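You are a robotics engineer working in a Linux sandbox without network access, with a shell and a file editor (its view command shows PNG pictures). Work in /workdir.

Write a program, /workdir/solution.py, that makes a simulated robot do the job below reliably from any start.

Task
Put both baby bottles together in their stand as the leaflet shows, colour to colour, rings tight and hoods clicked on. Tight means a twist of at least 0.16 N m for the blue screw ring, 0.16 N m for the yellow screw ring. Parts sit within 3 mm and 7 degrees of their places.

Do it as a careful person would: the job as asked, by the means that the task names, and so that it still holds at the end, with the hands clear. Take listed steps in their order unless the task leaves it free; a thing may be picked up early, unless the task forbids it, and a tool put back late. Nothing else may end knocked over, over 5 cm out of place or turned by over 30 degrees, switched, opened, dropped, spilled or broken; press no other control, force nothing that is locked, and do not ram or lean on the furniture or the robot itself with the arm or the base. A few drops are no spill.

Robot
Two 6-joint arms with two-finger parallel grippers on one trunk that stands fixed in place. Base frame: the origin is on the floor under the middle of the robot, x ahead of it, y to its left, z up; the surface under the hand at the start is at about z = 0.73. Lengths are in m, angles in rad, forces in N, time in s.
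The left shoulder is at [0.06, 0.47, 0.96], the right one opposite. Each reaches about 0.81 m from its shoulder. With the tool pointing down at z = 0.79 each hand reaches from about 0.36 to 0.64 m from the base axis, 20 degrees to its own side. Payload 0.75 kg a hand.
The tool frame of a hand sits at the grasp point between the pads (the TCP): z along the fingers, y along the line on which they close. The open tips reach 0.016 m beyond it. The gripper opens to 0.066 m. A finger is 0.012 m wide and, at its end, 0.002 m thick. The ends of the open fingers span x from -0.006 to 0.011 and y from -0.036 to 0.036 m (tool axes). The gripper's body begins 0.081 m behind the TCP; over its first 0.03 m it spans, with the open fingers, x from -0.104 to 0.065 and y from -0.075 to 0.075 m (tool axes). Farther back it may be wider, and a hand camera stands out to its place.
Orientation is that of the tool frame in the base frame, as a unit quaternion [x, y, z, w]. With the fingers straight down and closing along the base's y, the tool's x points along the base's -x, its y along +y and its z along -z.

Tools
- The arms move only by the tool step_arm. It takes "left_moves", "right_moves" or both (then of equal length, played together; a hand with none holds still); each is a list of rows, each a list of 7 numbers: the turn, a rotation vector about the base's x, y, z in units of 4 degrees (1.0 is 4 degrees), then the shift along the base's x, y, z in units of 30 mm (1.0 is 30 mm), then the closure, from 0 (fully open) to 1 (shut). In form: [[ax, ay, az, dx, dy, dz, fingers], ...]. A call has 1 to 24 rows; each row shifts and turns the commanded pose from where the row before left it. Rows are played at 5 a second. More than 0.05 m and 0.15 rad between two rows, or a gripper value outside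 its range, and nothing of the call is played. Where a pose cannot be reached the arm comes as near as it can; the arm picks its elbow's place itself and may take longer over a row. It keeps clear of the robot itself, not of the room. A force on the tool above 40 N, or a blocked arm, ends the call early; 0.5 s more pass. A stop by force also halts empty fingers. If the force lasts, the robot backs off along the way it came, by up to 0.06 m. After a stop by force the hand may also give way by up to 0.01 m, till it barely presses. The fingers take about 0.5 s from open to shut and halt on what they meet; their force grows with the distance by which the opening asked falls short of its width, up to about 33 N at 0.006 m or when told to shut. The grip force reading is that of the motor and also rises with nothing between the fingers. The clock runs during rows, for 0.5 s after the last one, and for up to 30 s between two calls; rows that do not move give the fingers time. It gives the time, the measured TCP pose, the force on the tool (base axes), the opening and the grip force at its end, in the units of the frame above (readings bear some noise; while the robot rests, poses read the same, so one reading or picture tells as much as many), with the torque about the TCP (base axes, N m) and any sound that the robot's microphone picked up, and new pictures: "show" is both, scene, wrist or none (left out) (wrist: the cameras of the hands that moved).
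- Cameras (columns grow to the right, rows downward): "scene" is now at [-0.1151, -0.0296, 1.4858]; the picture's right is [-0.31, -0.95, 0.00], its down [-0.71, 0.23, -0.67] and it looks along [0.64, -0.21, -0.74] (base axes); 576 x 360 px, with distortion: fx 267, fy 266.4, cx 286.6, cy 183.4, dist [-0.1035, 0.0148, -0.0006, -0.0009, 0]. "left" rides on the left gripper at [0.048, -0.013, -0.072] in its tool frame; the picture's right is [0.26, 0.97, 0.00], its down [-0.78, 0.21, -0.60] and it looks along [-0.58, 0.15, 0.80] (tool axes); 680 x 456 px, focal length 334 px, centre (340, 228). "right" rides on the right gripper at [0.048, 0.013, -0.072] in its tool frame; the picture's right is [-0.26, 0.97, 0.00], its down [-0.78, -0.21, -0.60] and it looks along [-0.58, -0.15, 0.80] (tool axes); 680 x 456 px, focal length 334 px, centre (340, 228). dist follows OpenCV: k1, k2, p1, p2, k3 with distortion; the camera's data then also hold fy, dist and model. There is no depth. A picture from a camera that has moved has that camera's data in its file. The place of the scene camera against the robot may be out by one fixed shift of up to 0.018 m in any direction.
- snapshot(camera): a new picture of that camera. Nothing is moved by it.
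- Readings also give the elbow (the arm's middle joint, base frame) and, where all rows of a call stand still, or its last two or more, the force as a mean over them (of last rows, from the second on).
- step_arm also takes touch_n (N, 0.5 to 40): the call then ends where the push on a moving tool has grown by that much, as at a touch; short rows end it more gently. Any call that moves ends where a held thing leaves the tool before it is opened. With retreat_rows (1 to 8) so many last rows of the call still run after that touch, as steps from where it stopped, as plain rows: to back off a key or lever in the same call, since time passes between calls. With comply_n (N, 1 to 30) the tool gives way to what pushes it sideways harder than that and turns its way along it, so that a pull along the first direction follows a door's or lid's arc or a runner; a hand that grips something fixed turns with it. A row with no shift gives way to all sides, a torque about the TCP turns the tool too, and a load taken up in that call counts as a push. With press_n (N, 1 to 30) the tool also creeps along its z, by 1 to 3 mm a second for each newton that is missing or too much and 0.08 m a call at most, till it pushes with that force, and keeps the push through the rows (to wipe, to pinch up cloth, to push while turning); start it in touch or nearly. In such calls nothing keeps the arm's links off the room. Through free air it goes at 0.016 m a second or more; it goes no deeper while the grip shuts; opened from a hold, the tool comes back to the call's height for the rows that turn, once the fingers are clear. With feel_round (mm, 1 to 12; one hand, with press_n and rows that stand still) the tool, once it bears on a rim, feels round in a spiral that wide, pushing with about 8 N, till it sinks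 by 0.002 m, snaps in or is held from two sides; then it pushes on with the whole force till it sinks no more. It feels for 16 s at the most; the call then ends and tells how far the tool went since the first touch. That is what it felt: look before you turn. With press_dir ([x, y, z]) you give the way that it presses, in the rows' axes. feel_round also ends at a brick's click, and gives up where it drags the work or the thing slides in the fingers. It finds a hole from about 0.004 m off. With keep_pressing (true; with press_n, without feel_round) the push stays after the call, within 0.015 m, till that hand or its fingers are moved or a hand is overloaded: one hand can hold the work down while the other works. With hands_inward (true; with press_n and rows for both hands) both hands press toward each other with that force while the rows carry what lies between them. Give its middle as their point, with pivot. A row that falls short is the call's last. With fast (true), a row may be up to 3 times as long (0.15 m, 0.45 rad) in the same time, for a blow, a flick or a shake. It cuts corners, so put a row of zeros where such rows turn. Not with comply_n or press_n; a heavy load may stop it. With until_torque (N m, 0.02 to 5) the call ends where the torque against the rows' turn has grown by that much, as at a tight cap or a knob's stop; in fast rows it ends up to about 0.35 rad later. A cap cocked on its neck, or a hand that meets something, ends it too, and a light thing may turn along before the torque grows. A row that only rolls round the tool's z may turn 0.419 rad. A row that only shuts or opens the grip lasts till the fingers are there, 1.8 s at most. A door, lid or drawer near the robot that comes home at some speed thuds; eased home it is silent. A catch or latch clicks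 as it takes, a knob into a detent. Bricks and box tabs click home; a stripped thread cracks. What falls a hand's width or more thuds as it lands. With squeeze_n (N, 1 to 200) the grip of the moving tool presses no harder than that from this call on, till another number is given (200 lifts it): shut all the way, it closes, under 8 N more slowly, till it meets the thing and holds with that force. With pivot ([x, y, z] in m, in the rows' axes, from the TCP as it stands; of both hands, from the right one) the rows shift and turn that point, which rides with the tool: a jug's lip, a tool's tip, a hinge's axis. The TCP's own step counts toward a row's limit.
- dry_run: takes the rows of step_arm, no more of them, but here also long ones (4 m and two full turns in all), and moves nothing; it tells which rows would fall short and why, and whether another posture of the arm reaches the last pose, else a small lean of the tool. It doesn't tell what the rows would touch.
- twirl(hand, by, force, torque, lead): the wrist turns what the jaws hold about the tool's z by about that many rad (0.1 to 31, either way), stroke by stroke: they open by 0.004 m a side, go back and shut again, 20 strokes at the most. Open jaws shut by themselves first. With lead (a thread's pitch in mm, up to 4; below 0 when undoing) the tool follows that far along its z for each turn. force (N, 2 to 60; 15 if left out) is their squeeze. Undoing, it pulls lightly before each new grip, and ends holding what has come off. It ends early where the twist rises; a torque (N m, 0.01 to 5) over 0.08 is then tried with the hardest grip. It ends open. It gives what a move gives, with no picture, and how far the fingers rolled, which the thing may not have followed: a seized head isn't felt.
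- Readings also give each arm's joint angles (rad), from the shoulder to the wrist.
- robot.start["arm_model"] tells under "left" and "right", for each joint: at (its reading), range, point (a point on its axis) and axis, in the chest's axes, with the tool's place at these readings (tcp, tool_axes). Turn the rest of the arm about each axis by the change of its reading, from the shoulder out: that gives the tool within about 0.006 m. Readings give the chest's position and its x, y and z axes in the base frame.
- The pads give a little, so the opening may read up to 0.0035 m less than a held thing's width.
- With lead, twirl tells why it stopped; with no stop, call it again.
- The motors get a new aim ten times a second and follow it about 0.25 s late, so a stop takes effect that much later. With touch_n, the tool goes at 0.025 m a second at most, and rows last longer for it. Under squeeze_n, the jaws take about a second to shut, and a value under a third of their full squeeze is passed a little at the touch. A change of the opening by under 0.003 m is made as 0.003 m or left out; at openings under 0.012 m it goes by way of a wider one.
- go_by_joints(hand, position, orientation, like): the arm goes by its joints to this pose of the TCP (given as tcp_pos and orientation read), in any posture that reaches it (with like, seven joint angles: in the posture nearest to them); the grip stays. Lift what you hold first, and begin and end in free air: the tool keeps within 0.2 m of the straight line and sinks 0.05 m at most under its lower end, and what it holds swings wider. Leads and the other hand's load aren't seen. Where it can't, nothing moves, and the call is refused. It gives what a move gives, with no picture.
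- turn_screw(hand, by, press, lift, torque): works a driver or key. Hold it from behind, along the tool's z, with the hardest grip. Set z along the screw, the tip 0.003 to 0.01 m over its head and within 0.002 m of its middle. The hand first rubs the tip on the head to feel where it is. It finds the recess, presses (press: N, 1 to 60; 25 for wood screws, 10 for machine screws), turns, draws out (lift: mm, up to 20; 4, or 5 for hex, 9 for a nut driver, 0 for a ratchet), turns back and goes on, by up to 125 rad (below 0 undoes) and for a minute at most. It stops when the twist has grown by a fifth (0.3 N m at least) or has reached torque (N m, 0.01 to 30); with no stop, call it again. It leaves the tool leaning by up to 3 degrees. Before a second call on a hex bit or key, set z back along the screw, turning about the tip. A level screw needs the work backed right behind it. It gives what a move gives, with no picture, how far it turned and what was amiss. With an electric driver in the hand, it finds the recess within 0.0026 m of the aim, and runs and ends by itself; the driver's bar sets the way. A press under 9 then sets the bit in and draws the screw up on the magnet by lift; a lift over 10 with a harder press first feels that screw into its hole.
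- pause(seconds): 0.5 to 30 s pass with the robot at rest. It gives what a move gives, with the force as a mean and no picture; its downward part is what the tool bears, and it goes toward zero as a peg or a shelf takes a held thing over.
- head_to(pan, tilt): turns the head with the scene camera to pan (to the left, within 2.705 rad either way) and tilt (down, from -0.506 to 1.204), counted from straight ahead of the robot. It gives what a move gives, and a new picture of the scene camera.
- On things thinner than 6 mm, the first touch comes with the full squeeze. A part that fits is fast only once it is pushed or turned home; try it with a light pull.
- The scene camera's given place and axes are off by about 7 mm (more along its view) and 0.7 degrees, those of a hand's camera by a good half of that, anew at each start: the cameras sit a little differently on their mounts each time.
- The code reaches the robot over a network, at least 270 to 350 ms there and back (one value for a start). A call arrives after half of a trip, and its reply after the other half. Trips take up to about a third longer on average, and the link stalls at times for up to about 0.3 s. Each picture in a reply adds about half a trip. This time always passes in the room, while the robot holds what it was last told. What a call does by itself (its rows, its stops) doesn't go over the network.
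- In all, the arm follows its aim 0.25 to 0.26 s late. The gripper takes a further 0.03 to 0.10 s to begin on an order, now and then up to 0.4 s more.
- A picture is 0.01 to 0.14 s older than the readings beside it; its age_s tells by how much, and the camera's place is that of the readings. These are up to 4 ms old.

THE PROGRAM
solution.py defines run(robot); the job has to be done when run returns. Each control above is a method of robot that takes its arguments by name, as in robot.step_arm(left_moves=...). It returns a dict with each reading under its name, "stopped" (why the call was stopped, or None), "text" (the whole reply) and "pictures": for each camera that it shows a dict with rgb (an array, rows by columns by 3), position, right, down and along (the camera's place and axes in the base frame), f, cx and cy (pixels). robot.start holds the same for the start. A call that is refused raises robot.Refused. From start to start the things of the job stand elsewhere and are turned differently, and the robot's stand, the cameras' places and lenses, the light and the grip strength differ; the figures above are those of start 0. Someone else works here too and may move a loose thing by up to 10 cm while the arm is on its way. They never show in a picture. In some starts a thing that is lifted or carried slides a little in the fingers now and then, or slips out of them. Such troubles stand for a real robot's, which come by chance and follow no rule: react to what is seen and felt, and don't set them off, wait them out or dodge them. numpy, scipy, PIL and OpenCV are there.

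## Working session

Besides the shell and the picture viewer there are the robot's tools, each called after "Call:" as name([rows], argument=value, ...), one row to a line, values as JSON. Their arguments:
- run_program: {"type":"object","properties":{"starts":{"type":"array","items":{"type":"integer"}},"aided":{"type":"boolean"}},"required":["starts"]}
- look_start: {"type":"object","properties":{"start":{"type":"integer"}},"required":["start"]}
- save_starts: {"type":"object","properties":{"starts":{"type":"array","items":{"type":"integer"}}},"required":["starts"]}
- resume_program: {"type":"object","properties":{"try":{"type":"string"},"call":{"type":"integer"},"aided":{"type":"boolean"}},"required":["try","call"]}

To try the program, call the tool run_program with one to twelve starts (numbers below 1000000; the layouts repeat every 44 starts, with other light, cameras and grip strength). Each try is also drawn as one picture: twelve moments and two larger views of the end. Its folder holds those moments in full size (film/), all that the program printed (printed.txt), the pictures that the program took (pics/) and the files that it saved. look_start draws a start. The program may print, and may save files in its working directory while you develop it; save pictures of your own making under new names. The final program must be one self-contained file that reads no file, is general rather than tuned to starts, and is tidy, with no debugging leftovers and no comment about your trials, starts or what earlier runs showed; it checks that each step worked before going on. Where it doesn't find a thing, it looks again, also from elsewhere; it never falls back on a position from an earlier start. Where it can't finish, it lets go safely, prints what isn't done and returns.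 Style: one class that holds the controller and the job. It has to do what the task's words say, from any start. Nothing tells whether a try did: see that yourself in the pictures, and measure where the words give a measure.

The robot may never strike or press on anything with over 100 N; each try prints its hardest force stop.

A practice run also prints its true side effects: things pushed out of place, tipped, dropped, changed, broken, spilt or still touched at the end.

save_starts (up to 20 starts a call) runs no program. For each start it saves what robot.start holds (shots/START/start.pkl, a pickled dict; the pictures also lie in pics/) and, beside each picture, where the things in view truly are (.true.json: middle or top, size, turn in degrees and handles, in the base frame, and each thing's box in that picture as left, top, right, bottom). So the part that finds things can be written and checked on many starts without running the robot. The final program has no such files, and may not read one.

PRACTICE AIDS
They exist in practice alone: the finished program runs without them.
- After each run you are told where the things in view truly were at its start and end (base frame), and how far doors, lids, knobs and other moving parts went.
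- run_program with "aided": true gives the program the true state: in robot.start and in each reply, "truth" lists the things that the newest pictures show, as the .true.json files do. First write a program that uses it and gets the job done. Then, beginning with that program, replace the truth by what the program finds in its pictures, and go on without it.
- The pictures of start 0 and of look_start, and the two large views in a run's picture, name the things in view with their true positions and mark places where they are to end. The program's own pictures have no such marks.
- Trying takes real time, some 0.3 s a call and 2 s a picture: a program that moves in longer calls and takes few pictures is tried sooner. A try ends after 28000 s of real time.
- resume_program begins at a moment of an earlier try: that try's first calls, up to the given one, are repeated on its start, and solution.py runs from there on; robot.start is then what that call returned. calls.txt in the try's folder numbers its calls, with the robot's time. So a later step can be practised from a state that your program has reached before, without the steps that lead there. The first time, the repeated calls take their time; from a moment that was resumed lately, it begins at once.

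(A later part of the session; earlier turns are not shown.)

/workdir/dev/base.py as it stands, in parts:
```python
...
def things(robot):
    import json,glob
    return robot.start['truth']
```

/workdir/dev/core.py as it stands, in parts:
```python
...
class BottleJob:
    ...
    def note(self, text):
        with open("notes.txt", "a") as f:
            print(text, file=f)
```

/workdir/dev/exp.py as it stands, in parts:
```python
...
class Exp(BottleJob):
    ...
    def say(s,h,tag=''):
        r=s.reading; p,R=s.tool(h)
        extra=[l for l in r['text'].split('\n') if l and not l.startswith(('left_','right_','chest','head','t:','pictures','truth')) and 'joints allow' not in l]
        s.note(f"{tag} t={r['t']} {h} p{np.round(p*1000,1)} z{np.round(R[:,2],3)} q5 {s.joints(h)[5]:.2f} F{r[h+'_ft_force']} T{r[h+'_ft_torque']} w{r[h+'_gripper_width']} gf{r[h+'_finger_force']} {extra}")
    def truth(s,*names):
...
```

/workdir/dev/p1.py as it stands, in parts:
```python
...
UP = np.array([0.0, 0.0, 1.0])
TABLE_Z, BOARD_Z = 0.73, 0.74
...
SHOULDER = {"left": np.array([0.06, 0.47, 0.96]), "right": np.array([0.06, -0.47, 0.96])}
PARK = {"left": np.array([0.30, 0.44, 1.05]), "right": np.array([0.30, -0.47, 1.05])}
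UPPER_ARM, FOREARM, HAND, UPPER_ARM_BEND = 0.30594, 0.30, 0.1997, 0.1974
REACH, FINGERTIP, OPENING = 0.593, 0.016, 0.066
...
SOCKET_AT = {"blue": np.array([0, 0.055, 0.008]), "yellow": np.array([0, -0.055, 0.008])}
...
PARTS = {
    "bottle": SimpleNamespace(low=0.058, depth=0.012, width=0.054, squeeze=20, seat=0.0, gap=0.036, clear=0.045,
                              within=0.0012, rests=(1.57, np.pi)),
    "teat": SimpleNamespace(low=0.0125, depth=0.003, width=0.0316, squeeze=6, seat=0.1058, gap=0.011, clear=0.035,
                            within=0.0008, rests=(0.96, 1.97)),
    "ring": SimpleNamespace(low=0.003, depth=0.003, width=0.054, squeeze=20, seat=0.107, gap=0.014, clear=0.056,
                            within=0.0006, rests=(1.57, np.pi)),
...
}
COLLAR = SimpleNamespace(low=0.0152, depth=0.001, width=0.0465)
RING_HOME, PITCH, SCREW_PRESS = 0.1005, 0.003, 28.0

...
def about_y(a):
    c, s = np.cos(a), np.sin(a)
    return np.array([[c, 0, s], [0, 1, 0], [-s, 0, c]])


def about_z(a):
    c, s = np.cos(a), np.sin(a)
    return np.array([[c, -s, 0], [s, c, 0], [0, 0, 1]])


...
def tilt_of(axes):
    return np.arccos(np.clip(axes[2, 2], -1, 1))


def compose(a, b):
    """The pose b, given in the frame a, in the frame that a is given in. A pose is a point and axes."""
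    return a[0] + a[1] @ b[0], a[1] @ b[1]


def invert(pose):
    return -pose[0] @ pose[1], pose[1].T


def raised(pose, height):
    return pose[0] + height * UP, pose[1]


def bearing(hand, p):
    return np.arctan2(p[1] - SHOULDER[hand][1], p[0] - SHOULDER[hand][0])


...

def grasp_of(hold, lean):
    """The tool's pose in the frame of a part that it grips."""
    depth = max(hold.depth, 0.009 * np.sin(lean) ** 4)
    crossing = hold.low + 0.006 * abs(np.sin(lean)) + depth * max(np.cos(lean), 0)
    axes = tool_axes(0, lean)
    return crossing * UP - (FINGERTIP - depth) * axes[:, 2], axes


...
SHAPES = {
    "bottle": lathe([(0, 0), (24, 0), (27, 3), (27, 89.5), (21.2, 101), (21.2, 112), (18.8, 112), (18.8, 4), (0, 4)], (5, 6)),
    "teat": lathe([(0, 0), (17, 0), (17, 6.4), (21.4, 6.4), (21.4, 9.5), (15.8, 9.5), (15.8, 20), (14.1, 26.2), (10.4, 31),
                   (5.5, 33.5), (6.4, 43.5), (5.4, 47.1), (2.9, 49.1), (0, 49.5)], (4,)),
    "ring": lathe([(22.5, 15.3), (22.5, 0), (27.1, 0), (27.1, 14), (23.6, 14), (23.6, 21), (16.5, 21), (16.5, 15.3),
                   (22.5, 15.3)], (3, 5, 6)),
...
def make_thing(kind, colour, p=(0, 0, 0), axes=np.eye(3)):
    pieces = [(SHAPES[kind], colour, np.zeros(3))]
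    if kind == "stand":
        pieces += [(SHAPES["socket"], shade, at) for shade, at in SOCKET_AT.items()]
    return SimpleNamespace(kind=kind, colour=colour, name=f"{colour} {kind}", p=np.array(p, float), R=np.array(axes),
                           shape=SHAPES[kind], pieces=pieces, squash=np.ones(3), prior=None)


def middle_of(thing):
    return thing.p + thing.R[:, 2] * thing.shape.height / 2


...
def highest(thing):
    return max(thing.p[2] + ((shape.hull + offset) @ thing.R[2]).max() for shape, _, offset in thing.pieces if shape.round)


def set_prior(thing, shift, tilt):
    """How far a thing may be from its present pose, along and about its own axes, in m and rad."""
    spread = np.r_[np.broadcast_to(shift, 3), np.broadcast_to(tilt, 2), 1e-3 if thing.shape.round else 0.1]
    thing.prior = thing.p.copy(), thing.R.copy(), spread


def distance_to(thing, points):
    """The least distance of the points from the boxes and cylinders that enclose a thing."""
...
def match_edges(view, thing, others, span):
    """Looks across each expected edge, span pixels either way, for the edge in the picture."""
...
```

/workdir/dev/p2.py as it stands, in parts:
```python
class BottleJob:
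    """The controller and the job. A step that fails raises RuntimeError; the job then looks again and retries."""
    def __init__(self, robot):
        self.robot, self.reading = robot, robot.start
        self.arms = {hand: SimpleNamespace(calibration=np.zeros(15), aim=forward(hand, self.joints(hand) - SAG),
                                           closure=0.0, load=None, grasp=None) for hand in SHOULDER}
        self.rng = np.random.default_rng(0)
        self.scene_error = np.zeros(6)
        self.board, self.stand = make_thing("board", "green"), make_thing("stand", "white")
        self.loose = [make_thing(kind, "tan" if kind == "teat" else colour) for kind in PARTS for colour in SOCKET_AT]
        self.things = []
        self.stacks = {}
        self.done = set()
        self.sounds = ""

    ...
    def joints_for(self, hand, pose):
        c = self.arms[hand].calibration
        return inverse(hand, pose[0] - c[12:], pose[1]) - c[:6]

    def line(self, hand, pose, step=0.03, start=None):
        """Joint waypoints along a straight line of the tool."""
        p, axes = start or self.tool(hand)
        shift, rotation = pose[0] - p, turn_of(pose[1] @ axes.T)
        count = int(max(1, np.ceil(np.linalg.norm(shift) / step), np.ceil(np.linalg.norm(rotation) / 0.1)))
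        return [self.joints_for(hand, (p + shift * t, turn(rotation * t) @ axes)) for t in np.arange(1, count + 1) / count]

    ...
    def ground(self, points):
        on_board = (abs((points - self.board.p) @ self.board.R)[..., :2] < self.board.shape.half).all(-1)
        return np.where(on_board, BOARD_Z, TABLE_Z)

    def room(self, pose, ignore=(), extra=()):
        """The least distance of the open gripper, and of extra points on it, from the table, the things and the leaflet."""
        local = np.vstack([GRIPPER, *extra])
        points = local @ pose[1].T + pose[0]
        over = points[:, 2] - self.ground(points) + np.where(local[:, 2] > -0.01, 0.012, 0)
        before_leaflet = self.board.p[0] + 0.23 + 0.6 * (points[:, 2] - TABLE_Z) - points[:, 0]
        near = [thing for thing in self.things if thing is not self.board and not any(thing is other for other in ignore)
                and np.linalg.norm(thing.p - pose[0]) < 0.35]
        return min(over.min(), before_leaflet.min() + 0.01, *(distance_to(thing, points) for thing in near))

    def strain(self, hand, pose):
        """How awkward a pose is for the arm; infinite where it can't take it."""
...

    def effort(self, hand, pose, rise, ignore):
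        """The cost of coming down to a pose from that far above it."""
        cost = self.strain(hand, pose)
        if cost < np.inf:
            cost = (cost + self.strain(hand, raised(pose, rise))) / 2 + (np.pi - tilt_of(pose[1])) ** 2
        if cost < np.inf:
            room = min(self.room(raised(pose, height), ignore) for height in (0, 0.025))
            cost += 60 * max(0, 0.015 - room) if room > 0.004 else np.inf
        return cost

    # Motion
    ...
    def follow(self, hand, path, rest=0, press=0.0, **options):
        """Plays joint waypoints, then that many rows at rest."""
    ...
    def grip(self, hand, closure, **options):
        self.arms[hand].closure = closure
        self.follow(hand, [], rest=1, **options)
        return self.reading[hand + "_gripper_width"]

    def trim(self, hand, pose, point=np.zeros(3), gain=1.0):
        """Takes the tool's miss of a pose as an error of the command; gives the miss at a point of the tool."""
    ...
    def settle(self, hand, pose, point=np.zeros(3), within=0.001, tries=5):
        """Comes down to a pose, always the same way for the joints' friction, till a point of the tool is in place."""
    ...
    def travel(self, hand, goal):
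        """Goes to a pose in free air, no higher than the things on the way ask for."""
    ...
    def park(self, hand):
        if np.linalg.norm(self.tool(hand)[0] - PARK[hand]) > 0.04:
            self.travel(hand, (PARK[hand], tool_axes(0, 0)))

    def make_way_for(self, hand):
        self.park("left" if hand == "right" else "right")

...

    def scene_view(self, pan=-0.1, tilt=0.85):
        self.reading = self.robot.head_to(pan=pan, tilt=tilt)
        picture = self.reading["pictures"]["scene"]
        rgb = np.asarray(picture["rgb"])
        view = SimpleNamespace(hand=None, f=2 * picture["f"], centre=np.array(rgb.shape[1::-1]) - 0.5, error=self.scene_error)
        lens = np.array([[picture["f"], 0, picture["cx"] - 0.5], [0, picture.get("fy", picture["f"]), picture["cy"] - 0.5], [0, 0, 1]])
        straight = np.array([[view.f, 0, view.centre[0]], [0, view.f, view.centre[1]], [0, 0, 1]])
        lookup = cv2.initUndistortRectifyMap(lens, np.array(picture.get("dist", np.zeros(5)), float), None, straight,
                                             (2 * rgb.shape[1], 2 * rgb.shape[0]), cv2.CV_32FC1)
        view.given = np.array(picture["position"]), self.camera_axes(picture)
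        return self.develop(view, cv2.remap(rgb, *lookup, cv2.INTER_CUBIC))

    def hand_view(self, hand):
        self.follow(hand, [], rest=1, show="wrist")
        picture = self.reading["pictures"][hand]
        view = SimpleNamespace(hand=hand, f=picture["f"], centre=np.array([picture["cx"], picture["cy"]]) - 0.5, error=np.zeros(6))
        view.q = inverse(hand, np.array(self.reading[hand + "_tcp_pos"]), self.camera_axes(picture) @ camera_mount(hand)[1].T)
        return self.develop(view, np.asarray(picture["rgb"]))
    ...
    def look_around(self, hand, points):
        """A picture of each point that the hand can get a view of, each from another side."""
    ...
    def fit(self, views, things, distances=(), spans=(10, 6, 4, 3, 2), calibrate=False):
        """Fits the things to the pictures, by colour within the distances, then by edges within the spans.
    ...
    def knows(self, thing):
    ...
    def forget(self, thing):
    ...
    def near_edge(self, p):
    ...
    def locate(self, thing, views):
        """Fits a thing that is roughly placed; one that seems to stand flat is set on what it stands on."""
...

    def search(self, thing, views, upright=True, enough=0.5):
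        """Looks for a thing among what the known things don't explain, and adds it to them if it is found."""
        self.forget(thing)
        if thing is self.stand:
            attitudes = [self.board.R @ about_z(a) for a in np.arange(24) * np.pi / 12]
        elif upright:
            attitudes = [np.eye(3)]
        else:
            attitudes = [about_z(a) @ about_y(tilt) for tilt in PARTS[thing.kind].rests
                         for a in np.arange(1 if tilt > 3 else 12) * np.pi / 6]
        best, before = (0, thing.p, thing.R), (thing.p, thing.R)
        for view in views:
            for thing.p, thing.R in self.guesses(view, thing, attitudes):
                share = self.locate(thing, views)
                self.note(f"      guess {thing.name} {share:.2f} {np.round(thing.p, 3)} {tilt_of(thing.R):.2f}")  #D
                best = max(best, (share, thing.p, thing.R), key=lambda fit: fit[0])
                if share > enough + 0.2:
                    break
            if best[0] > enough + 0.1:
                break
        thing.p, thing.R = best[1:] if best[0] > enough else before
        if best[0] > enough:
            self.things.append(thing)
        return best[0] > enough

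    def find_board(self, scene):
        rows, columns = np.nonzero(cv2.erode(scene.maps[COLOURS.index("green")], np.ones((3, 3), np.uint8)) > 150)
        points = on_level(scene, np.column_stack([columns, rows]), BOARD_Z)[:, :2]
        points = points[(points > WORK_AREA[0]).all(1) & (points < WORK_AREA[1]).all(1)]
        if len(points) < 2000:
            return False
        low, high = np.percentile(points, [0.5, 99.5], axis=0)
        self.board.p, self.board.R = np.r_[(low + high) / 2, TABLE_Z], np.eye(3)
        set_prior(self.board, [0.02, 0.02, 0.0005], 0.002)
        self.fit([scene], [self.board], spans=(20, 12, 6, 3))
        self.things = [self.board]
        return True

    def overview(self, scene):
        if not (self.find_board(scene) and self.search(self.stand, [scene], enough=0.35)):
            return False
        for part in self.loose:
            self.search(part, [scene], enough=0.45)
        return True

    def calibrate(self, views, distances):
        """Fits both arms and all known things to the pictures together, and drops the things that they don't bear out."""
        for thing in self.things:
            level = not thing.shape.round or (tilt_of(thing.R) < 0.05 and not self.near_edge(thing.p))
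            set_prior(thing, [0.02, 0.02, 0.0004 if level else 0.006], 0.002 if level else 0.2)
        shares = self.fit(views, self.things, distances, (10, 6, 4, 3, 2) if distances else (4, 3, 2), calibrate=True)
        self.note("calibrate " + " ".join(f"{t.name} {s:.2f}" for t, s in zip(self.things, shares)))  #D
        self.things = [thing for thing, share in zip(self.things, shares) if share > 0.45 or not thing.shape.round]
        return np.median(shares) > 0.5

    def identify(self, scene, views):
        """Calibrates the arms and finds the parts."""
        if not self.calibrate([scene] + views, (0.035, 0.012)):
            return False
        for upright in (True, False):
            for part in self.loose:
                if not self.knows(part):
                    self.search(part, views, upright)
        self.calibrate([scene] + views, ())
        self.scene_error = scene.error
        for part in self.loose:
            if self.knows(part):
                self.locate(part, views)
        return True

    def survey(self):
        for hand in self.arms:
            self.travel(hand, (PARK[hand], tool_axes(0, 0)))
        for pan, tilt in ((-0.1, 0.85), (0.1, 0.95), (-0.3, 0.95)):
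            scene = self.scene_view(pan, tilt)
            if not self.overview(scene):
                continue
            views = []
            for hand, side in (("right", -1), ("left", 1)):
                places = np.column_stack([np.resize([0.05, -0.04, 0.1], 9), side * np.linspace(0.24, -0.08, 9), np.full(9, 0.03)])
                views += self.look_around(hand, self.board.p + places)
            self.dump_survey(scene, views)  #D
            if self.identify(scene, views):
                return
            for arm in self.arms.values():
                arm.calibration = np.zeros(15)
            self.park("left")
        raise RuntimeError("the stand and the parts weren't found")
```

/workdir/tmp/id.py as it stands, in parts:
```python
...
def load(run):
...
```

```bash
cd /workdir; python3 - <<'EOF'
import re
p=open('dev/p1.py').read()
p=p.replace('"teat": SimpleNamespace(low=0.0125, depth=0.003,','"teat": SimpleNamespace(low=0.0125, depth=0.006,')
p=p.replace('"ring": SimpleNamespace(low=0.003, depth=0.003,','"ring": SimpleNamespace(low=0.003, depth=0.006,')
p=p.replace('COLLAR = SimpleNamespace(low=0.0152, depth=0.001, width=0.0465)\nRING_HOME, PITCH, SCREW_PRESS = 0.1005, 0.003, 28.0',
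'''COLLAR = SimpleNamespace(low=0.0152, depth=0.006, width=0.0465)
RING_HOME, PITCH, SCREW_PRESS, TWIST = 0.1005, 0.003, 28.0, 0.16
LEANS, SPINS, RELAY_EFFORT = np.arange(-13, 14) * 0.2, np.arange(24) * np.pi / 12, 0.5''')
p=p.replace('''def grasp_of(hold, lean):''','''def spun(pose, spin):
    return pose[0], pose[1] @ about_z(spin)


def grasp_of(hold, lean):''') if False else p
p=p.replace('''def bearing(hand, p):''','''def spun(pose, angle):
    return pose[0], pose[1] @ about_z(angle)


def bearing(hand, p):''')
open('dev/p1.py','w').write(p)

p=open('dev/p2.py').read()
p=p.replace('''        over = points[:, 2] - self.ground(points) + np.where(local[:, 2] > -0.01, 0.012, 0)
''','''        over = points[:, 2] - self.ground(points)
        over += np.where(local[:, 2] > -0.01, np.minimum(4 * over, 0.012), 0)
''')
p=p.replace('''    def effort(self, hand, pose, rise, ignore):
        """The cost of coming down to a pose from that far above it."""
        cost = self.strain(hand, pose)
        if cost < np.inf:
            cost = (cost + self.strain(hand, raised(pose, rise))) / 2 + (np.pi - tilt_of(pose[1])) ** 2
        if cost < np.inf:
            room = min(self.room(raised(pose, height), ignore) for height in (0, 0.025))
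            cost += 60 * max(0, 0.015 - room) if room > 0.004 else np.inf
        return cost
''','''    def effort(self, hand, pose, rise, ignore, limit=3.0):
        """The cost of coming down to a pose from that far above it; infinite beyond the limit."""
        cost = (np.pi - tilt_of(pose[1])) ** 2
        for height in (0, rise):
            cost += self.strain(hand, raised(pose, height)) / 2 if cost < limit else np.inf
        if cost < limit:
            room = min(self.room(raised(pose, height), ignore) for height in (0, 0.025))
            cost += 60 * max(0, 0.015 - room) if room > 0.004 else np.inf
        return cost if cost < limit else np.inf
''')
p=p.replace('''    def search(self, thing, views, upright=True, enough=0.5):
        """Looks for a thing among what the known things don't explain, and adds it to them if it is found."""
        self.forget(thing)
        if thing is self.stand:
            attitudes = [self.board.R @ about_z(a) for a in np.arange(24) * np.pi / 12]
        elif upright:
            attitudes = [np.eye(3)]
        else:
            attitudes = [about_z(a) @ about_y(tilt) for tilt in PARTS[thing.kind].rests
                         for a in np.arange(1 if tilt > 3 else 12) * np.pi / 6]
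''','''    def search(self, thing, views, enough, fallen=False):
        """Looks for a thing among what the known things don't explain, and adds it to them if it is found."""
        self.forget(thing)
        attitudes = [about_z(a) for a in SPINS] if thing.kind == "stand" else [np.eye(3)]
        if fallen:
            attitudes += [about_z(a) @ about_y(tilt) for tilt in PARTS[thing.kind].rests for a in SPINS[::2 if tilt < 3 else 24]]
''')
p=p.replace("self.search(self.stand, [scene], enough=0.35)","self.search(self.stand, [scene], 0.35)")
p=p.replace("self.search(part, [scene], enough=0.45)","self.search(part, [scene], 0.45)")
p=p.replace("if share > 0.45 or not thing.shape.round]","if share > 0.65 or not thing.shape.round]")
p=p.replace('''        for upright in (True, False):
            for part in self.loose:
                if not self.knows(part):
                    self.search(part, views, upright)
''','''        self.search_missing(views)
''')
p=p.replace('''    def find_board(self, scene):''','''    def search_missing(self, views):
        for enough, fallen in ((0.65, False), (0.5, True)):
            for part in self.loose:
                if not self.knows(part):
                    self.search(part, views, enough, fallen)

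    def find_board(self, scene):''')
p=p.replace('''    def scene_view(self, pan=-0.1, tilt=0.85):
        self.reading = self.robot.head_to(pan=pan, tilt=tilt)''','''    def scene_view(self):
        self.reading = self.robot.head_to(pan=self.head[0], tilt=self.head[1])''')
p=p.replace('''        for pan, tilt in ((-0.1, 0.85), (0.1, 0.95), (-0.3, 0.95)):
            scene = self.scene_view(pan, tilt)''','''        for self.head in HEAD_POSES:
            scene = self.scene_view()''')
p=p.replace("        self.scene_error = np.zeros(6)\n","        self.head, self.scene_error = HEAD_POSES[0], np.zeros(6)\n")
open('dev/p2.py','w').write(p)
p=open('dev/p1.py').read()
p=p.replace('UPPER_ARM, FOREARM,','HEAD_POSES = ((-0.1, 0.85), (0.1, 0.95), (-0.3, 0.95))\nUPPER_ARM, FOREARM,',1)
open('dev/p1.py','w').write(p)
EOF
cat > dev/p3.py <<'EOF'

    def confirms(self, view, thing):
        """Whether the picture shows the thing in its place, or can't show it."""
        match = match_edges(view, thing, self.things, 4)
        self.note(f"      confirm {thing.name} {match and (match.confirmed, match.expected)}")  #D
        return match is None or match.expected < 15 or match.confirmed > 0.45 * match.expected

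    def follow_stand(self, views):
        """Finds the stand anew, together with what stands in it."""
        group, before = [self.stand, *self.stacks.values()], invert((self.stand.p, self.stand.R))
        whole = make_thing("stand", "white", self.stand.p, self.stand.R)
        whole.pieces[1:1] = [(shape, colour, offset + compose(before, (stack.p, stack.R))[0])
                             for stack in group[1:] for shape, colour, offset in stack.pieces]
        for thing in group:
            self.forget(thing)
        if self.locate(whole, views) > 0.55 or self.search(whole, views, 0.45):
            for thing in group:
                thing.p, thing.R = compose(compose((whole.p, whole.R), before), (thing.p, thing.R))
        self.forget(whole)
        self.things += group

    def review(self):
        """Checks from the head that all things are where they were, and looks for those that aren't."""
        for hand in self.arms:
            self.park(hand)
        scene = self.scene_view()
        for part in self.loose:
            if self.knows(part) and not self.holder(part) and not self.confirms(scene, part):
                self.forget(part)
        if not self.confirms(scene, self.stand):
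            self.follow_stand([scene])
        self.search_missing([scene])

    def study(self, p, count=3):
        """Pictures of a place from several sides, by the nearer hand."""
        return self.look_around(min(self.arms, key=lambda hand: np.linalg.norm(SHOULDER[hand] - p)), [p] * count)

    def hunt(self, part, colour):
        """Looks for a missing part with the hands: where it was, over its seat, then all over the table."""
        places = [np.r_[part.p[:2], BOARD_Z], self.seat(part, colour)]
        places += [np.array([x, y, BOARD_Z]) for y in np.linspace(-0.55, 0.35, 5) for x in (0.28, 0.56)]
        for index, place in enumerate(places):
            views = self.study(place, 2)
            if index == 1 and self.on_seat(part, colour, views):
                return
            self.search_missing(views)
            if self.knows(part):
                return
        raise RuntimeError(f"the {part.name} wasn't found")

    # Planning

    def holder(self, part):
        return next((hand for hand, arm in self.arms.items() if arm.load is part), None)

    def base(self, colour):
        return self.stacks.get(colour, self.stand)

    def seat(self, part, colour):
        base = self.base(colour)
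        return base.p + (base.R @ SOCKET_AT[colour] if base is self.stand else PARTS[part.kind].seat * UP)

    def efforts(self, grips, frame, ignore):
        """For each grip of a part that has this pose, the least effort, and the pose spun about its axis for that."""
        costs, frames = np.full(len(grips), 3.0), [None] * len(grips)
        for turned in (spun(frame, spin) for spin in SPINS):
            for i, (hand, grasp) in enumerate(grips):
                if turned[1][2] @ grasp[1][:, 2] < -0.2:
                    cost = self.effort(hand, compose(turned, grasp), 0.085, ignore, costs[i])
                    if cost < costs[i]:
                        costs[i], frames[i] = cost, turned
        return np.where(costs < 3, costs, np.inf), frames

    def spots(self, part, lying):
        """Poses on free parts of the board, near both arms, in which to set a part down."""
        others = [thing for thing in self.things if thing is not part and thing is not self.board]
        grid = [self.board.p + self.board.R @ (x, y, BOARD_Z - TABLE_Z) for x in np.linspace(-0.115, 0.115, 9)
                for y in np.linspace(-0.245, 0.245, 17)]
        room = [min(distance_to(thing, np.array([p + 0.005 * UP])) for thing in others) for p in grid]
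        remote = [max(np.linalg.norm((p - shoulder)[:2]) for shoulder in SHOULDER.values()) for p in grid]
        order = np.argsort(np.array(remote) - 2 * np.minimum(room, 0.09))
        frames = [(np.r_[grid[i][:2], BOARD_Z], np.eye(3)) for i in order if room[i] > 0.046][:16]
        if lying:
            for i in [i for i in order if room[i] > 0.04 + part.shape.height / 2][:2]:
                for axes in (about_z(a) @ about_y(PARTS[part.kind].rests[0]) for a in SPINS[::2]):
                    foot = grid[i][:2] - axes[:2, 2] * part.shape.height / 2
                    frames.append((np.r_[foot, BOARD_Z - (part.shape.hull @ axes[2]).min()], axes))
        return frames

    def plan(self, part, colour):
        """The next move: a hand, its grasp, the part's pose as it is picked up or put down, and whether that is its seat."""
        grips = [(hand, grasp_of(PARTS[part.kind], lean)) for hand in self.arms for lean in LEANS]
        holder, ignore = self.holder(part), [part, self.stacks.get(colour)]
        if holder:
            first = np.r_[np.full(len(grips), np.inf), 0]
            grips.append((holder, self.arms[holder].grasp))
        else:
            first, starts = self.efforts(grips, (part.p, part.R), ignore if part.p[2] > 0.8 else [part])
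        seat = self.seat(part, colour)
        rest, ends = self.efforts(grips, (seat, np.eye(3)), ignore)
        if min(first + rest) > RELAY_EFFORT + 0.6:
            lying = (first[np.array([grasp[1][2, 2] < -0.5 for _, grasp in grips])] > 1).all()
            tables = [self.efforts(grips, spot, [part]) for spot in self.spots(part, lying)]
            for costs, frames in tables * 2:
                detour = costs + RELAY_EFFORT + min((costs + rest)[:2 * len(LEANS)])
                ends = [new if better else old for new, old, better in zip(frames, ends, detour < rest)]
                rest = np.minimum(rest, detour)
        i = np.argmin(first + rest)
        if first[i] + rest[i] == np.inf:
            raise RuntimeError(f"no grip brings the {part.name} to its place")
        self.note(f"   plan {part.name}->{colour} {grips[i][0]} lean {np.pi - tilt_of(grips[i][1][1]):.2f} cost {first[i]:.2f}+{rest[i]:.2f} to {np.round(ends[i][0], 3)} tilt {tilt_of(ends[i][1]):.2f}")  #D
        return *grips[i], (ends if holder else starts)[i], ends[i][0] is seat

    def plan_stroke(self, stack):
        """The hand, the grasp and the run of headings that turn a ring farthest with the least lean."""
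        strokes = []
        for hand in self.arms:
            spins = bearing(hand, stack.p) + np.arange(18, -19, -1) * 0.1
            for lean in np.arange(0, 0.85, 0.1):
                grasp = grasp_of(COLLAR, lean)
                costs = np.array([self.effort(hand, compose((stack.p + RING_HOME * UP, about_z(spin)), grasp), 0.04, [stack],
                                              lean ** 2 + 0.55) for spin in spins])
                able = np.flatnonzero(costs < np.inf)
                for run in np.split(able, np.flatnonzero(np.diff(able) > 1) + 1):
                    if len(run) > 6:
                        strokes.append((2 * lean ** 2 + 10 / len(run), hand, grasp, spins[run]))
        if not strokes:
            raise RuntimeError("no hand can turn the ring")
        return min(strokes, key=lambda stroke: stroke[0])[1:]

    # Handling

    def lower(self, hand, pose, height, beyond=0.0):
        """Comes down to a pose from that far above it in short stages, feeling for anything in the way."""
        stages = [raised(pose, h) for h in np.linspace(height, 0.002, 2 + int(height / 0.014))]
        for above, below in zip(stages, stages[1:]):
            self.follow(hand, self.line(hand, below, 0.003, above))
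            miss = self.trim(hand, below, gain=0.6)
            self.note(f"      lower {(below[0][2] - pose[0][2]) * 1000:.0f} miss {np.round(miss * 1000, 1)} F {self.reading[hand + '_ft_force']} w {self.reading[hand + '_gripper_width']}")  #D
            if miss[2] < -0.0035:
                raise RuntimeError(f"the {hand} hand met something on its way down")
        self.follow(hand, self.line(hand, raised(pose, -beyond), 0.003, stages[-1]), rest=1)
        self.note(f"      lowered miss {np.round((pose[0] - self.tool(hand)[0]) * 1000, 1)} F {self.reading[hand + '_ft_force']} w {self.reading[hand + '_gripper_width']}")  #D

    def rise(self, hand, height):
        self.follow(hand, self.line(hand, raised(self.tool(hand), height), 0.008), rest=1)

    def let_go(self, hand):
        """Takes the weight off the hand and opens it."""
        self.follow(hand, self.line(hand, self.tool(hand)))
        self.grip(hand, 0.0)
        self.arms[hand].load = None

    def put_down(self, hand, frame, height):
        part = self.arms[hand].load
        self.lower(hand, compose(frame, self.arms[hand].grasp), height, 0.003)
        self.let_go(hand)
        (part.p, part.R), part.squash = frame, np.ones(3)
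        self.rise(hand, highest(part) + 0.04 - self.tool(hand)[0][2])

    def inspect(self, hand, base=None):
        """Measures how the held part sits in the fingers and, if asked, where the thing under it is."""
        arm, view = self.arms[hand], self.hand_view(hand)
        part, tool = arm.load, self.tool(hand, view.q)
        width = self.reading[hand + "_gripper_width"]
        if width < 0.5 * PARTS[part.kind].width:
            raise RuntimeError(f"the {part.name} slipped out of the fingers")
        part.p, part.R = compose(tool, invert(arm.grasp))
        part.squash[1] = min(1, (width + 0.0004) / PARTS[part.kind].width)
        set_prior(part, [0.003, 0.0005, 0.003], [0.01, 0.08])
        share, = self.fit([view], [part], (0.01,))
        self.note(f"      held {share:.2f} w {width} foot {np.round(invert(arm.grasp)[0] * 1000, 1)} -> {np.round(compose(invert(tool), (part.p, part.R))[0] * 1000, 1)} axis {np.round(arm.grasp[1][2], 3)} -> {np.round(tool[1].T @ part.R[:, 2], 3)}")  #D
        if share < 0.4:
            self.sketch(view, "held-bad")  #D
            raise RuntimeError(f"the {part.name} isn't seen clearly in the fingers")
        arm.grasp = compose(invert((part.p, part.R)), tool)
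        if base:
            self.confirm_near(base, [view])
        self.sketch(view, "held", part)  #D

    def confirm_near(self, thing, views):
        """Corrects the pose of a thing that should be about where it was."""
        before, flat = (thing.p, thing.R), tilt_of(thing.R) < 0.03
        set_prior(thing, [0.005, 0.005, 0.0005] if flat else 0.004, 0.002 if flat else 0.05)
        share, = self.fit(views, [thing], (0.012,))
        self.note(f"      near {thing.name} {share:.2f} moved {np.round((thing.p - before[0]) * 1000, 1)}")  #D
        if share < 0.45:
            self.sketch(views[0], "near-bad")  #D
            thing.p, thing.R = before
            raise RuntimeError(f"the {thing.name} isn't where it was")

    def pick(self, hand, part, grasp):
        arm, hold = self.arms[hand], PARTS[part.kind]
        height = highest(part) + 0.034 - compose((part.p, part.R), grasp)[0][2]
        self.travel(hand, raised(compose((part.p, part.R), grasp), height + 0.015))
        view = self.hand_view(hand)
        self.confirm_near(part, [view])
        self.sketch(view, "hover")  #D
        pose = compose((part.p, part.R), grasp)
        self.settle(hand, raised(pose, height), within=0.002)
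        self.lower(hand, pose, height)
        width = self.grip(hand, 1.0, squeeze_n=hold.squeeze)
        self.note(f"      gripped {width} {self.reading[hand + '_finger_force']}")  #D
        if abs(width - hold.width) > 0.008:
            raise RuntimeError(f"the fingers didn't close on the {part.name}")
        arm.load, arm.grasp = part, ((self.tool(hand)[0] - part.p) @ part.R * [1, 0, 1], grasp[1])
        self.rise(hand, 0.025)

    def set_aside(self, hand, frame):
        arm = self.arms[hand]
        self.travel(hand, raised(compose(frame, arm.grasp), 0.05))
        self.inspect(hand)
        self.settle(hand, raised(compose(frame, arm.grasp), 0.013), within=0.003)
        self.put_down(hand, frame, 0.013)

    def deliver(self, hand, colour, axes):
        """Lines the held part up over its seat, by eye, and lets it down."""
        arm = self.arms[hand]
        part, hold = arm.load, PARTS[arm.load.kind]

        def pose(height):
            return compose((self.seat(part, colour) + height * UP, axes), arm.grasp)

        self.travel(hand, pose(hold.clear + 0.024))
        self.inspect(hand, self.base(colour))
        self.settle(hand, pose(hold.clear), invert(arm.grasp)[0], 0.003)
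        self.inspect(hand, self.base(colour))
        for _ in range(4):
            self.settle(hand, pose(hold.gap), invert(arm.grasp)[0], hold.within)
            self.inspect(hand)
            miss = part.p - self.seat(part, colour) - hold.gap * UP
            self.note(f"      lined up {np.round(miss * 1000, 1)} tilt {tilt_of(part.R):.3f} {self.true_offset(part, colour)}")  #D
            if np.linalg.norm(miss[:2]) < 1.5 * hold.within and abs(miss[2]) < 0.003 and tilt_of(part.R) < 0.05:
                self.put_down(hand, (self.seat(part, colour), axes), hold.gap)
                return self.on_seat(part, colour, [self.hand_view(hand)]) or self.on_seat(part, colour, self.study(part.p))
        raise RuntimeError(f"the {part.name} can't be lined up with its seat")

    def on_seat(self, part, colour, views):
        """Whether the pictures show the part in its seat; if so, it joins that bottle."""
        self.forget(part)
        self.things.append(part)
        part.p, part.R = self.seat(part, colour), np.eye(3)
        self.confirm_near(self.base(colour), views)
        part.p = self.seat(part, colour)
        set_prior(part, 0.002, 0.08)
        share, = self.fit(views, [part], (0.01,))
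        miss = part.p - self.seat(part, colour)
        self.note(f"   on seat {share:.2f} {np.round(miss * 1000, 1)} tilt {tilt_of(part.R):.3f} {self.true_offset(part, colour)}")  #D
        self.sketch(views[0], "seat")  #D
        if share < 0.55:
            self.forget(part)
        if share < 0.55 or np.linalg.norm(miss[:2]) > 0.0025 or abs(miss[2]) > 0.003 or tilt_of(part.R) > 0.07:
            return False
        self.loose = [other for other in self.loose if other is not part]
        if part.kind == "bottle":
            part.p, part.R = np.r_[middle_of(part)[:2], BOARD_Z + SOCKET_AT[colour][2]], np.eye(3)
            self.stacks[colour] = part
        else:
            self.stacks[colour].pieces.append((part.shape, part.colour, PARTS[part.kind].seat * UP))
            self.forget(part)
        return True

    # The steps

    def mount(self, kind, colour):
        """Brings a part to its seat, by way of the board where no single grip can."""
        side = self.stand.R @ SOCKET_AT[colour]
        for _ in range(4):
            self.review()
            parts = [part for part in self.loose if part.kind == kind and part.colour in (colour, "tan")]
            part = max(parts, key=lambda part: (bool(self.holder(part)), self.knows(part), part.p @ side))
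            if not self.knows(part):
                self.hunt(part, colour)
            if not any(part is other for other in self.loose):
                return
            if not self.holder(part):
                if tilt_of(part.R) > 0.03 or self.near_edge(part.p):
                    self.locate(part, self.study(middle_of(part)))
                hand, grasp, (part.p, part.R), _ = self.plan(part, colour)
                self.make_way_for(hand)
                self.pick(hand, part, grasp)
            hand, _, frame, seated = self.plan(part, colour)
            if not seated:
                self.set_aside(hand, frame)
            elif self.deliver(hand, colour, frame[1]):
                return
        raise RuntimeError(f"the {part.name} isn't in its place")

    def ring_height(self, hand, stack):
        """Measures where a bottle is and how high its ring sits on it."""
        view = self.hand_view(hand)
        self.confirm_near(stack, [view])
        shape, colour, offset = stack.pieces.pop()
        ring = make_thing("ring", colour, stack.p + stack.R @ offset, stack.R)
        set_prior(ring, [0.0002, 0.0002, 0.002], 0.002)
        share, = self.fit([view], [ring])
        height = ring.p[2] - stack.p[2] if share > 0.5 else offset[2]
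        stack.pieces.append((shape, colour, height * UP))
        self.note(f"   ring {share:.2f} height {offset[2] * 1000:.1f} -> {height * 1000:.1f} {self.true_ring(colour)}")  #D
        self.sketch(view, "ring")  #D
        return height

    def grip_collar(self, hand, pose):
        """Grips a ring by its narrow collar, the fingertips just over the ledge; gives the pose that did it."""
        self.settle(hand, pose)
        for _ in range(4):
            error = self.grip(hand, 1.0, squeeze_n=200) - COLLAR.width
            if abs(error) < 0.003:
                return pose
            self.note(f"      collar width error {error:.4f}")  #D
            self.grip(hand, 0.0)
            pose = raised(pose, 0.0015 * np.sign(error))
            self.settle(hand, pose)
        raise RuntimeError("the fingers don't find the ring's collar")

    def twists(self, hand, path, press):
        """Plays a stroke bit by bit; yields how far it has got and the torque against it."""
        for last in range(4, len(path) + 3, 4):
            self.follow(hand, path[last - 3:last + 1], press=press)
            self.note(f"      turn {last} F {self.reading[hand + '_ft_force']} T {self.reading[hand + '_ft_torque']} w {self.reading[hand + '_gripper_width']} p {np.round(self.tool(hand)[0] * 1000, 1)}")  #D
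            yield min(last, len(path) - 1), self.reading[hand + "_ft_torque"][2]

    def tighten(self, colour):
        """Screws a ring down. The hand presses on it, so that the bottle's foot holds against the twist."""
        stack = self.stacks[colour]
        hand, grasp, spins = self.plan_stroke(stack)
        self.note(f"   stroke {hand} lean {np.pi - tilt_of(grasp[1]):.2f} spins {spins[0]:.2f} {spins[-1]:.2f}")  #D

        def pose(spin, height):
            return compose((stack.p + stack.pieces[-1][2] + height * UP, about_z(spin)), grasp)

        def path(height, lead=0.0):
            return [self.joints_for(hand, pose(spin, height + lead * (spin - spins[0]))) for spin in spins]

        self.make_way_for(hand)
        self.travel(hand, pose(spins[0], 0.06))
        self.ring_height(hand, stack)
        self.settle(hand, pose(spins[0], 0.02), within=0.003)
        idle = [torque for _, torque in self.twists(hand, path(0.02), 0.0)]
        last, turned, tight = len(spins) - 1, 0.0, 0
        while turned < 10 * np.pi:
            self.follow(hand, path(0.026)[last::-1], rest=1)
            height = self.ring_height(hand, stack)
            if tight > 1 and height < RING_HOME + 0.0015:
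                return self.rise(hand, 0.035)
            offset = self.grip_collar(hand, pose(spins[0], 0))[0][2] - pose(spins[0], 0)[0][2]
            stroke, tight = path(offset, PITCH / (2 * np.pi)), 0
            self.follow(hand, stroke[:1] * 4, press=SCREW_PRESS * np.arange(1, 5) / 4)
            for (last, torque), friction in zip(self.twists(hand, stroke, SCREW_PRESS), idle):
                tight = tight + 1 if torque - friction > TWIST else 0
                if tight > 1 and height - PITCH * (spins[0] - spins[last]) / (2 * np.pi) < RING_HOME + 0.0015:
                    break
            self.follow(hand, [stroke[last]] * 3, press=SCREW_PRESS * np.array([2, 1, 0]) / 3)
            self.grip(hand, 0.0)
            self.rise(hand, 0.02)
            turned += spins[0] - spins[last]
        raise RuntimeError(f"the {colour} ring doesn't get tight")

    def click(self, colour):
        """Presses on a hood's top with the shut fingers till it is heard to snap."""
        stack = self.stacks[colour]
        top = SimpleNamespace(low=SHAPES["hood"].height, depth=0.0)
        grips = [(hand, grasp_of(top, lean)) for hand in self.arms for lean in np.arange(0, 0.85, 0.1)]
        costs, frames = self.efforts(grips, (stack.p + stack.pieces[-1][2], np.eye(3)), [stack])
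        if min(costs) == np.inf:
            raise RuntimeError(f"no hand can press the {colour} hood")
        (hand, grasp), (_, axes) = grips[np.argmin(costs)], frames[np.argmin(costs)]
        self.make_way_for(hand)
        self.travel(hand, raised(compose((stack.p + stack.pieces[-1][2], axes), grasp), 0.035))
        self.confirm_near(stack, [self.hand_view(hand)])
        pose = compose((stack.p + stack.pieces[-1][2], axes), grasp)
        self.grip(hand, 1.0, squeeze_n=200)
        self.settle(hand, raised(pose, 0.008))
        self.lower(hand, pose, 0.008)
        q, force = self.joints_for(hand, pose), 0.0
        while "snap" not in self.sounds and force < 36:
            force += 6
            self.follow(hand, [q] * 3, press=force - np.array([4, 2, 0]))
            self.note(f"      press {force} F {self.reading[hand + '_ft_force']} p {np.round((self.tool(hand)[0] - pose[0]) * 1000, 1)}")  #D
        self.follow(hand, [q] * 4, press=force * np.arange(3, -1, -1) / 4)
        self.rise(hand, 0.04)
        self.grip(hand, 0.0)
        if "snap" not in self.sounds:
            raise RuntimeError(f"the {colour} hood didn't click")
        self.confirm_near(stack, [self.hand_view(hand)])

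    # The job

    def back_off(self):
        """After a failed step: opens the hands that carry nothing and takes both up and out of the way."""
        for hand, arm in self.arms.items():
            if arm.load and self.reading[hand + "_gripper_width"] < 0.5 * PARTS[arm.load.kind].width:
                arm.load.squash = np.ones(3)
                self.forget(arm.load)
                arm.load = None
            if arm.closure and not arm.load:
                self.let_go(hand)
        for hand in self.arms:
            self.park(hand)

    def attempt(self, step, *arguments):
        for failures in range(6):
            try:
                if failures:
                    self.back_off()
                return step(*arguments)
            except (RuntimeError, self.robot.Refused) as trouble:
                print(f"Trouble: {trouble}")
                self.note(f"  !! {trouble} t={self.reading['t']} calls={self.calls}")  #D
        raise RuntimeError("it failed again and again")

    def empty_hands(self):
        """Sets down what is still held and takes the hands away."""
        self.back_off()
        for hand, arm in self.arms.items():
            if arm.load:
                tables = [self.efforts([(hand, arm.grasp)], spot, [arm.load]) for spot in self.spots(arm.load, True)]
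                costs, frames = min(tables, key=lambda table: table[0][0], default=([np.inf], [None]))
                if costs[0] == np.inf:
                    raise RuntimeError(f"there is no room for the {arm.load.name}")
                self.put_down(hand, frames[0], 0.05)
            self.park(hand)

    def run(self):
        steps = [("look at the table", self.survey)]
        for kind in PARTS:
            for colour in SOCKET_AT:
                steps.append((f"set the {colour} bottle's {kind} in place", self.mount, kind, colour))
                if kind == "ring":
                    steps.append((f"tighten the {colour} ring", self.tighten, colour))
                if kind == "hood":
                    steps.append((f"click the {colour} hood on", self.click, colour))
        try:
            while steps:
                self.checkpoint(steps)  #D
                self.attempt(*steps[0][1:])
                steps.pop(0)
        except RuntimeError:
            print("Not done: " + "; ".join(step[0] for step in steps))
        try:
            self.attempt(self.empty_hands)
        except RuntimeError:
            print("Not done: clear the hands")
        if not steps:
            print("Both bottles are together in the stand.")


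def run(robot):
    BottleJob(robot).run()
EOF
```

```text
(no output)
```

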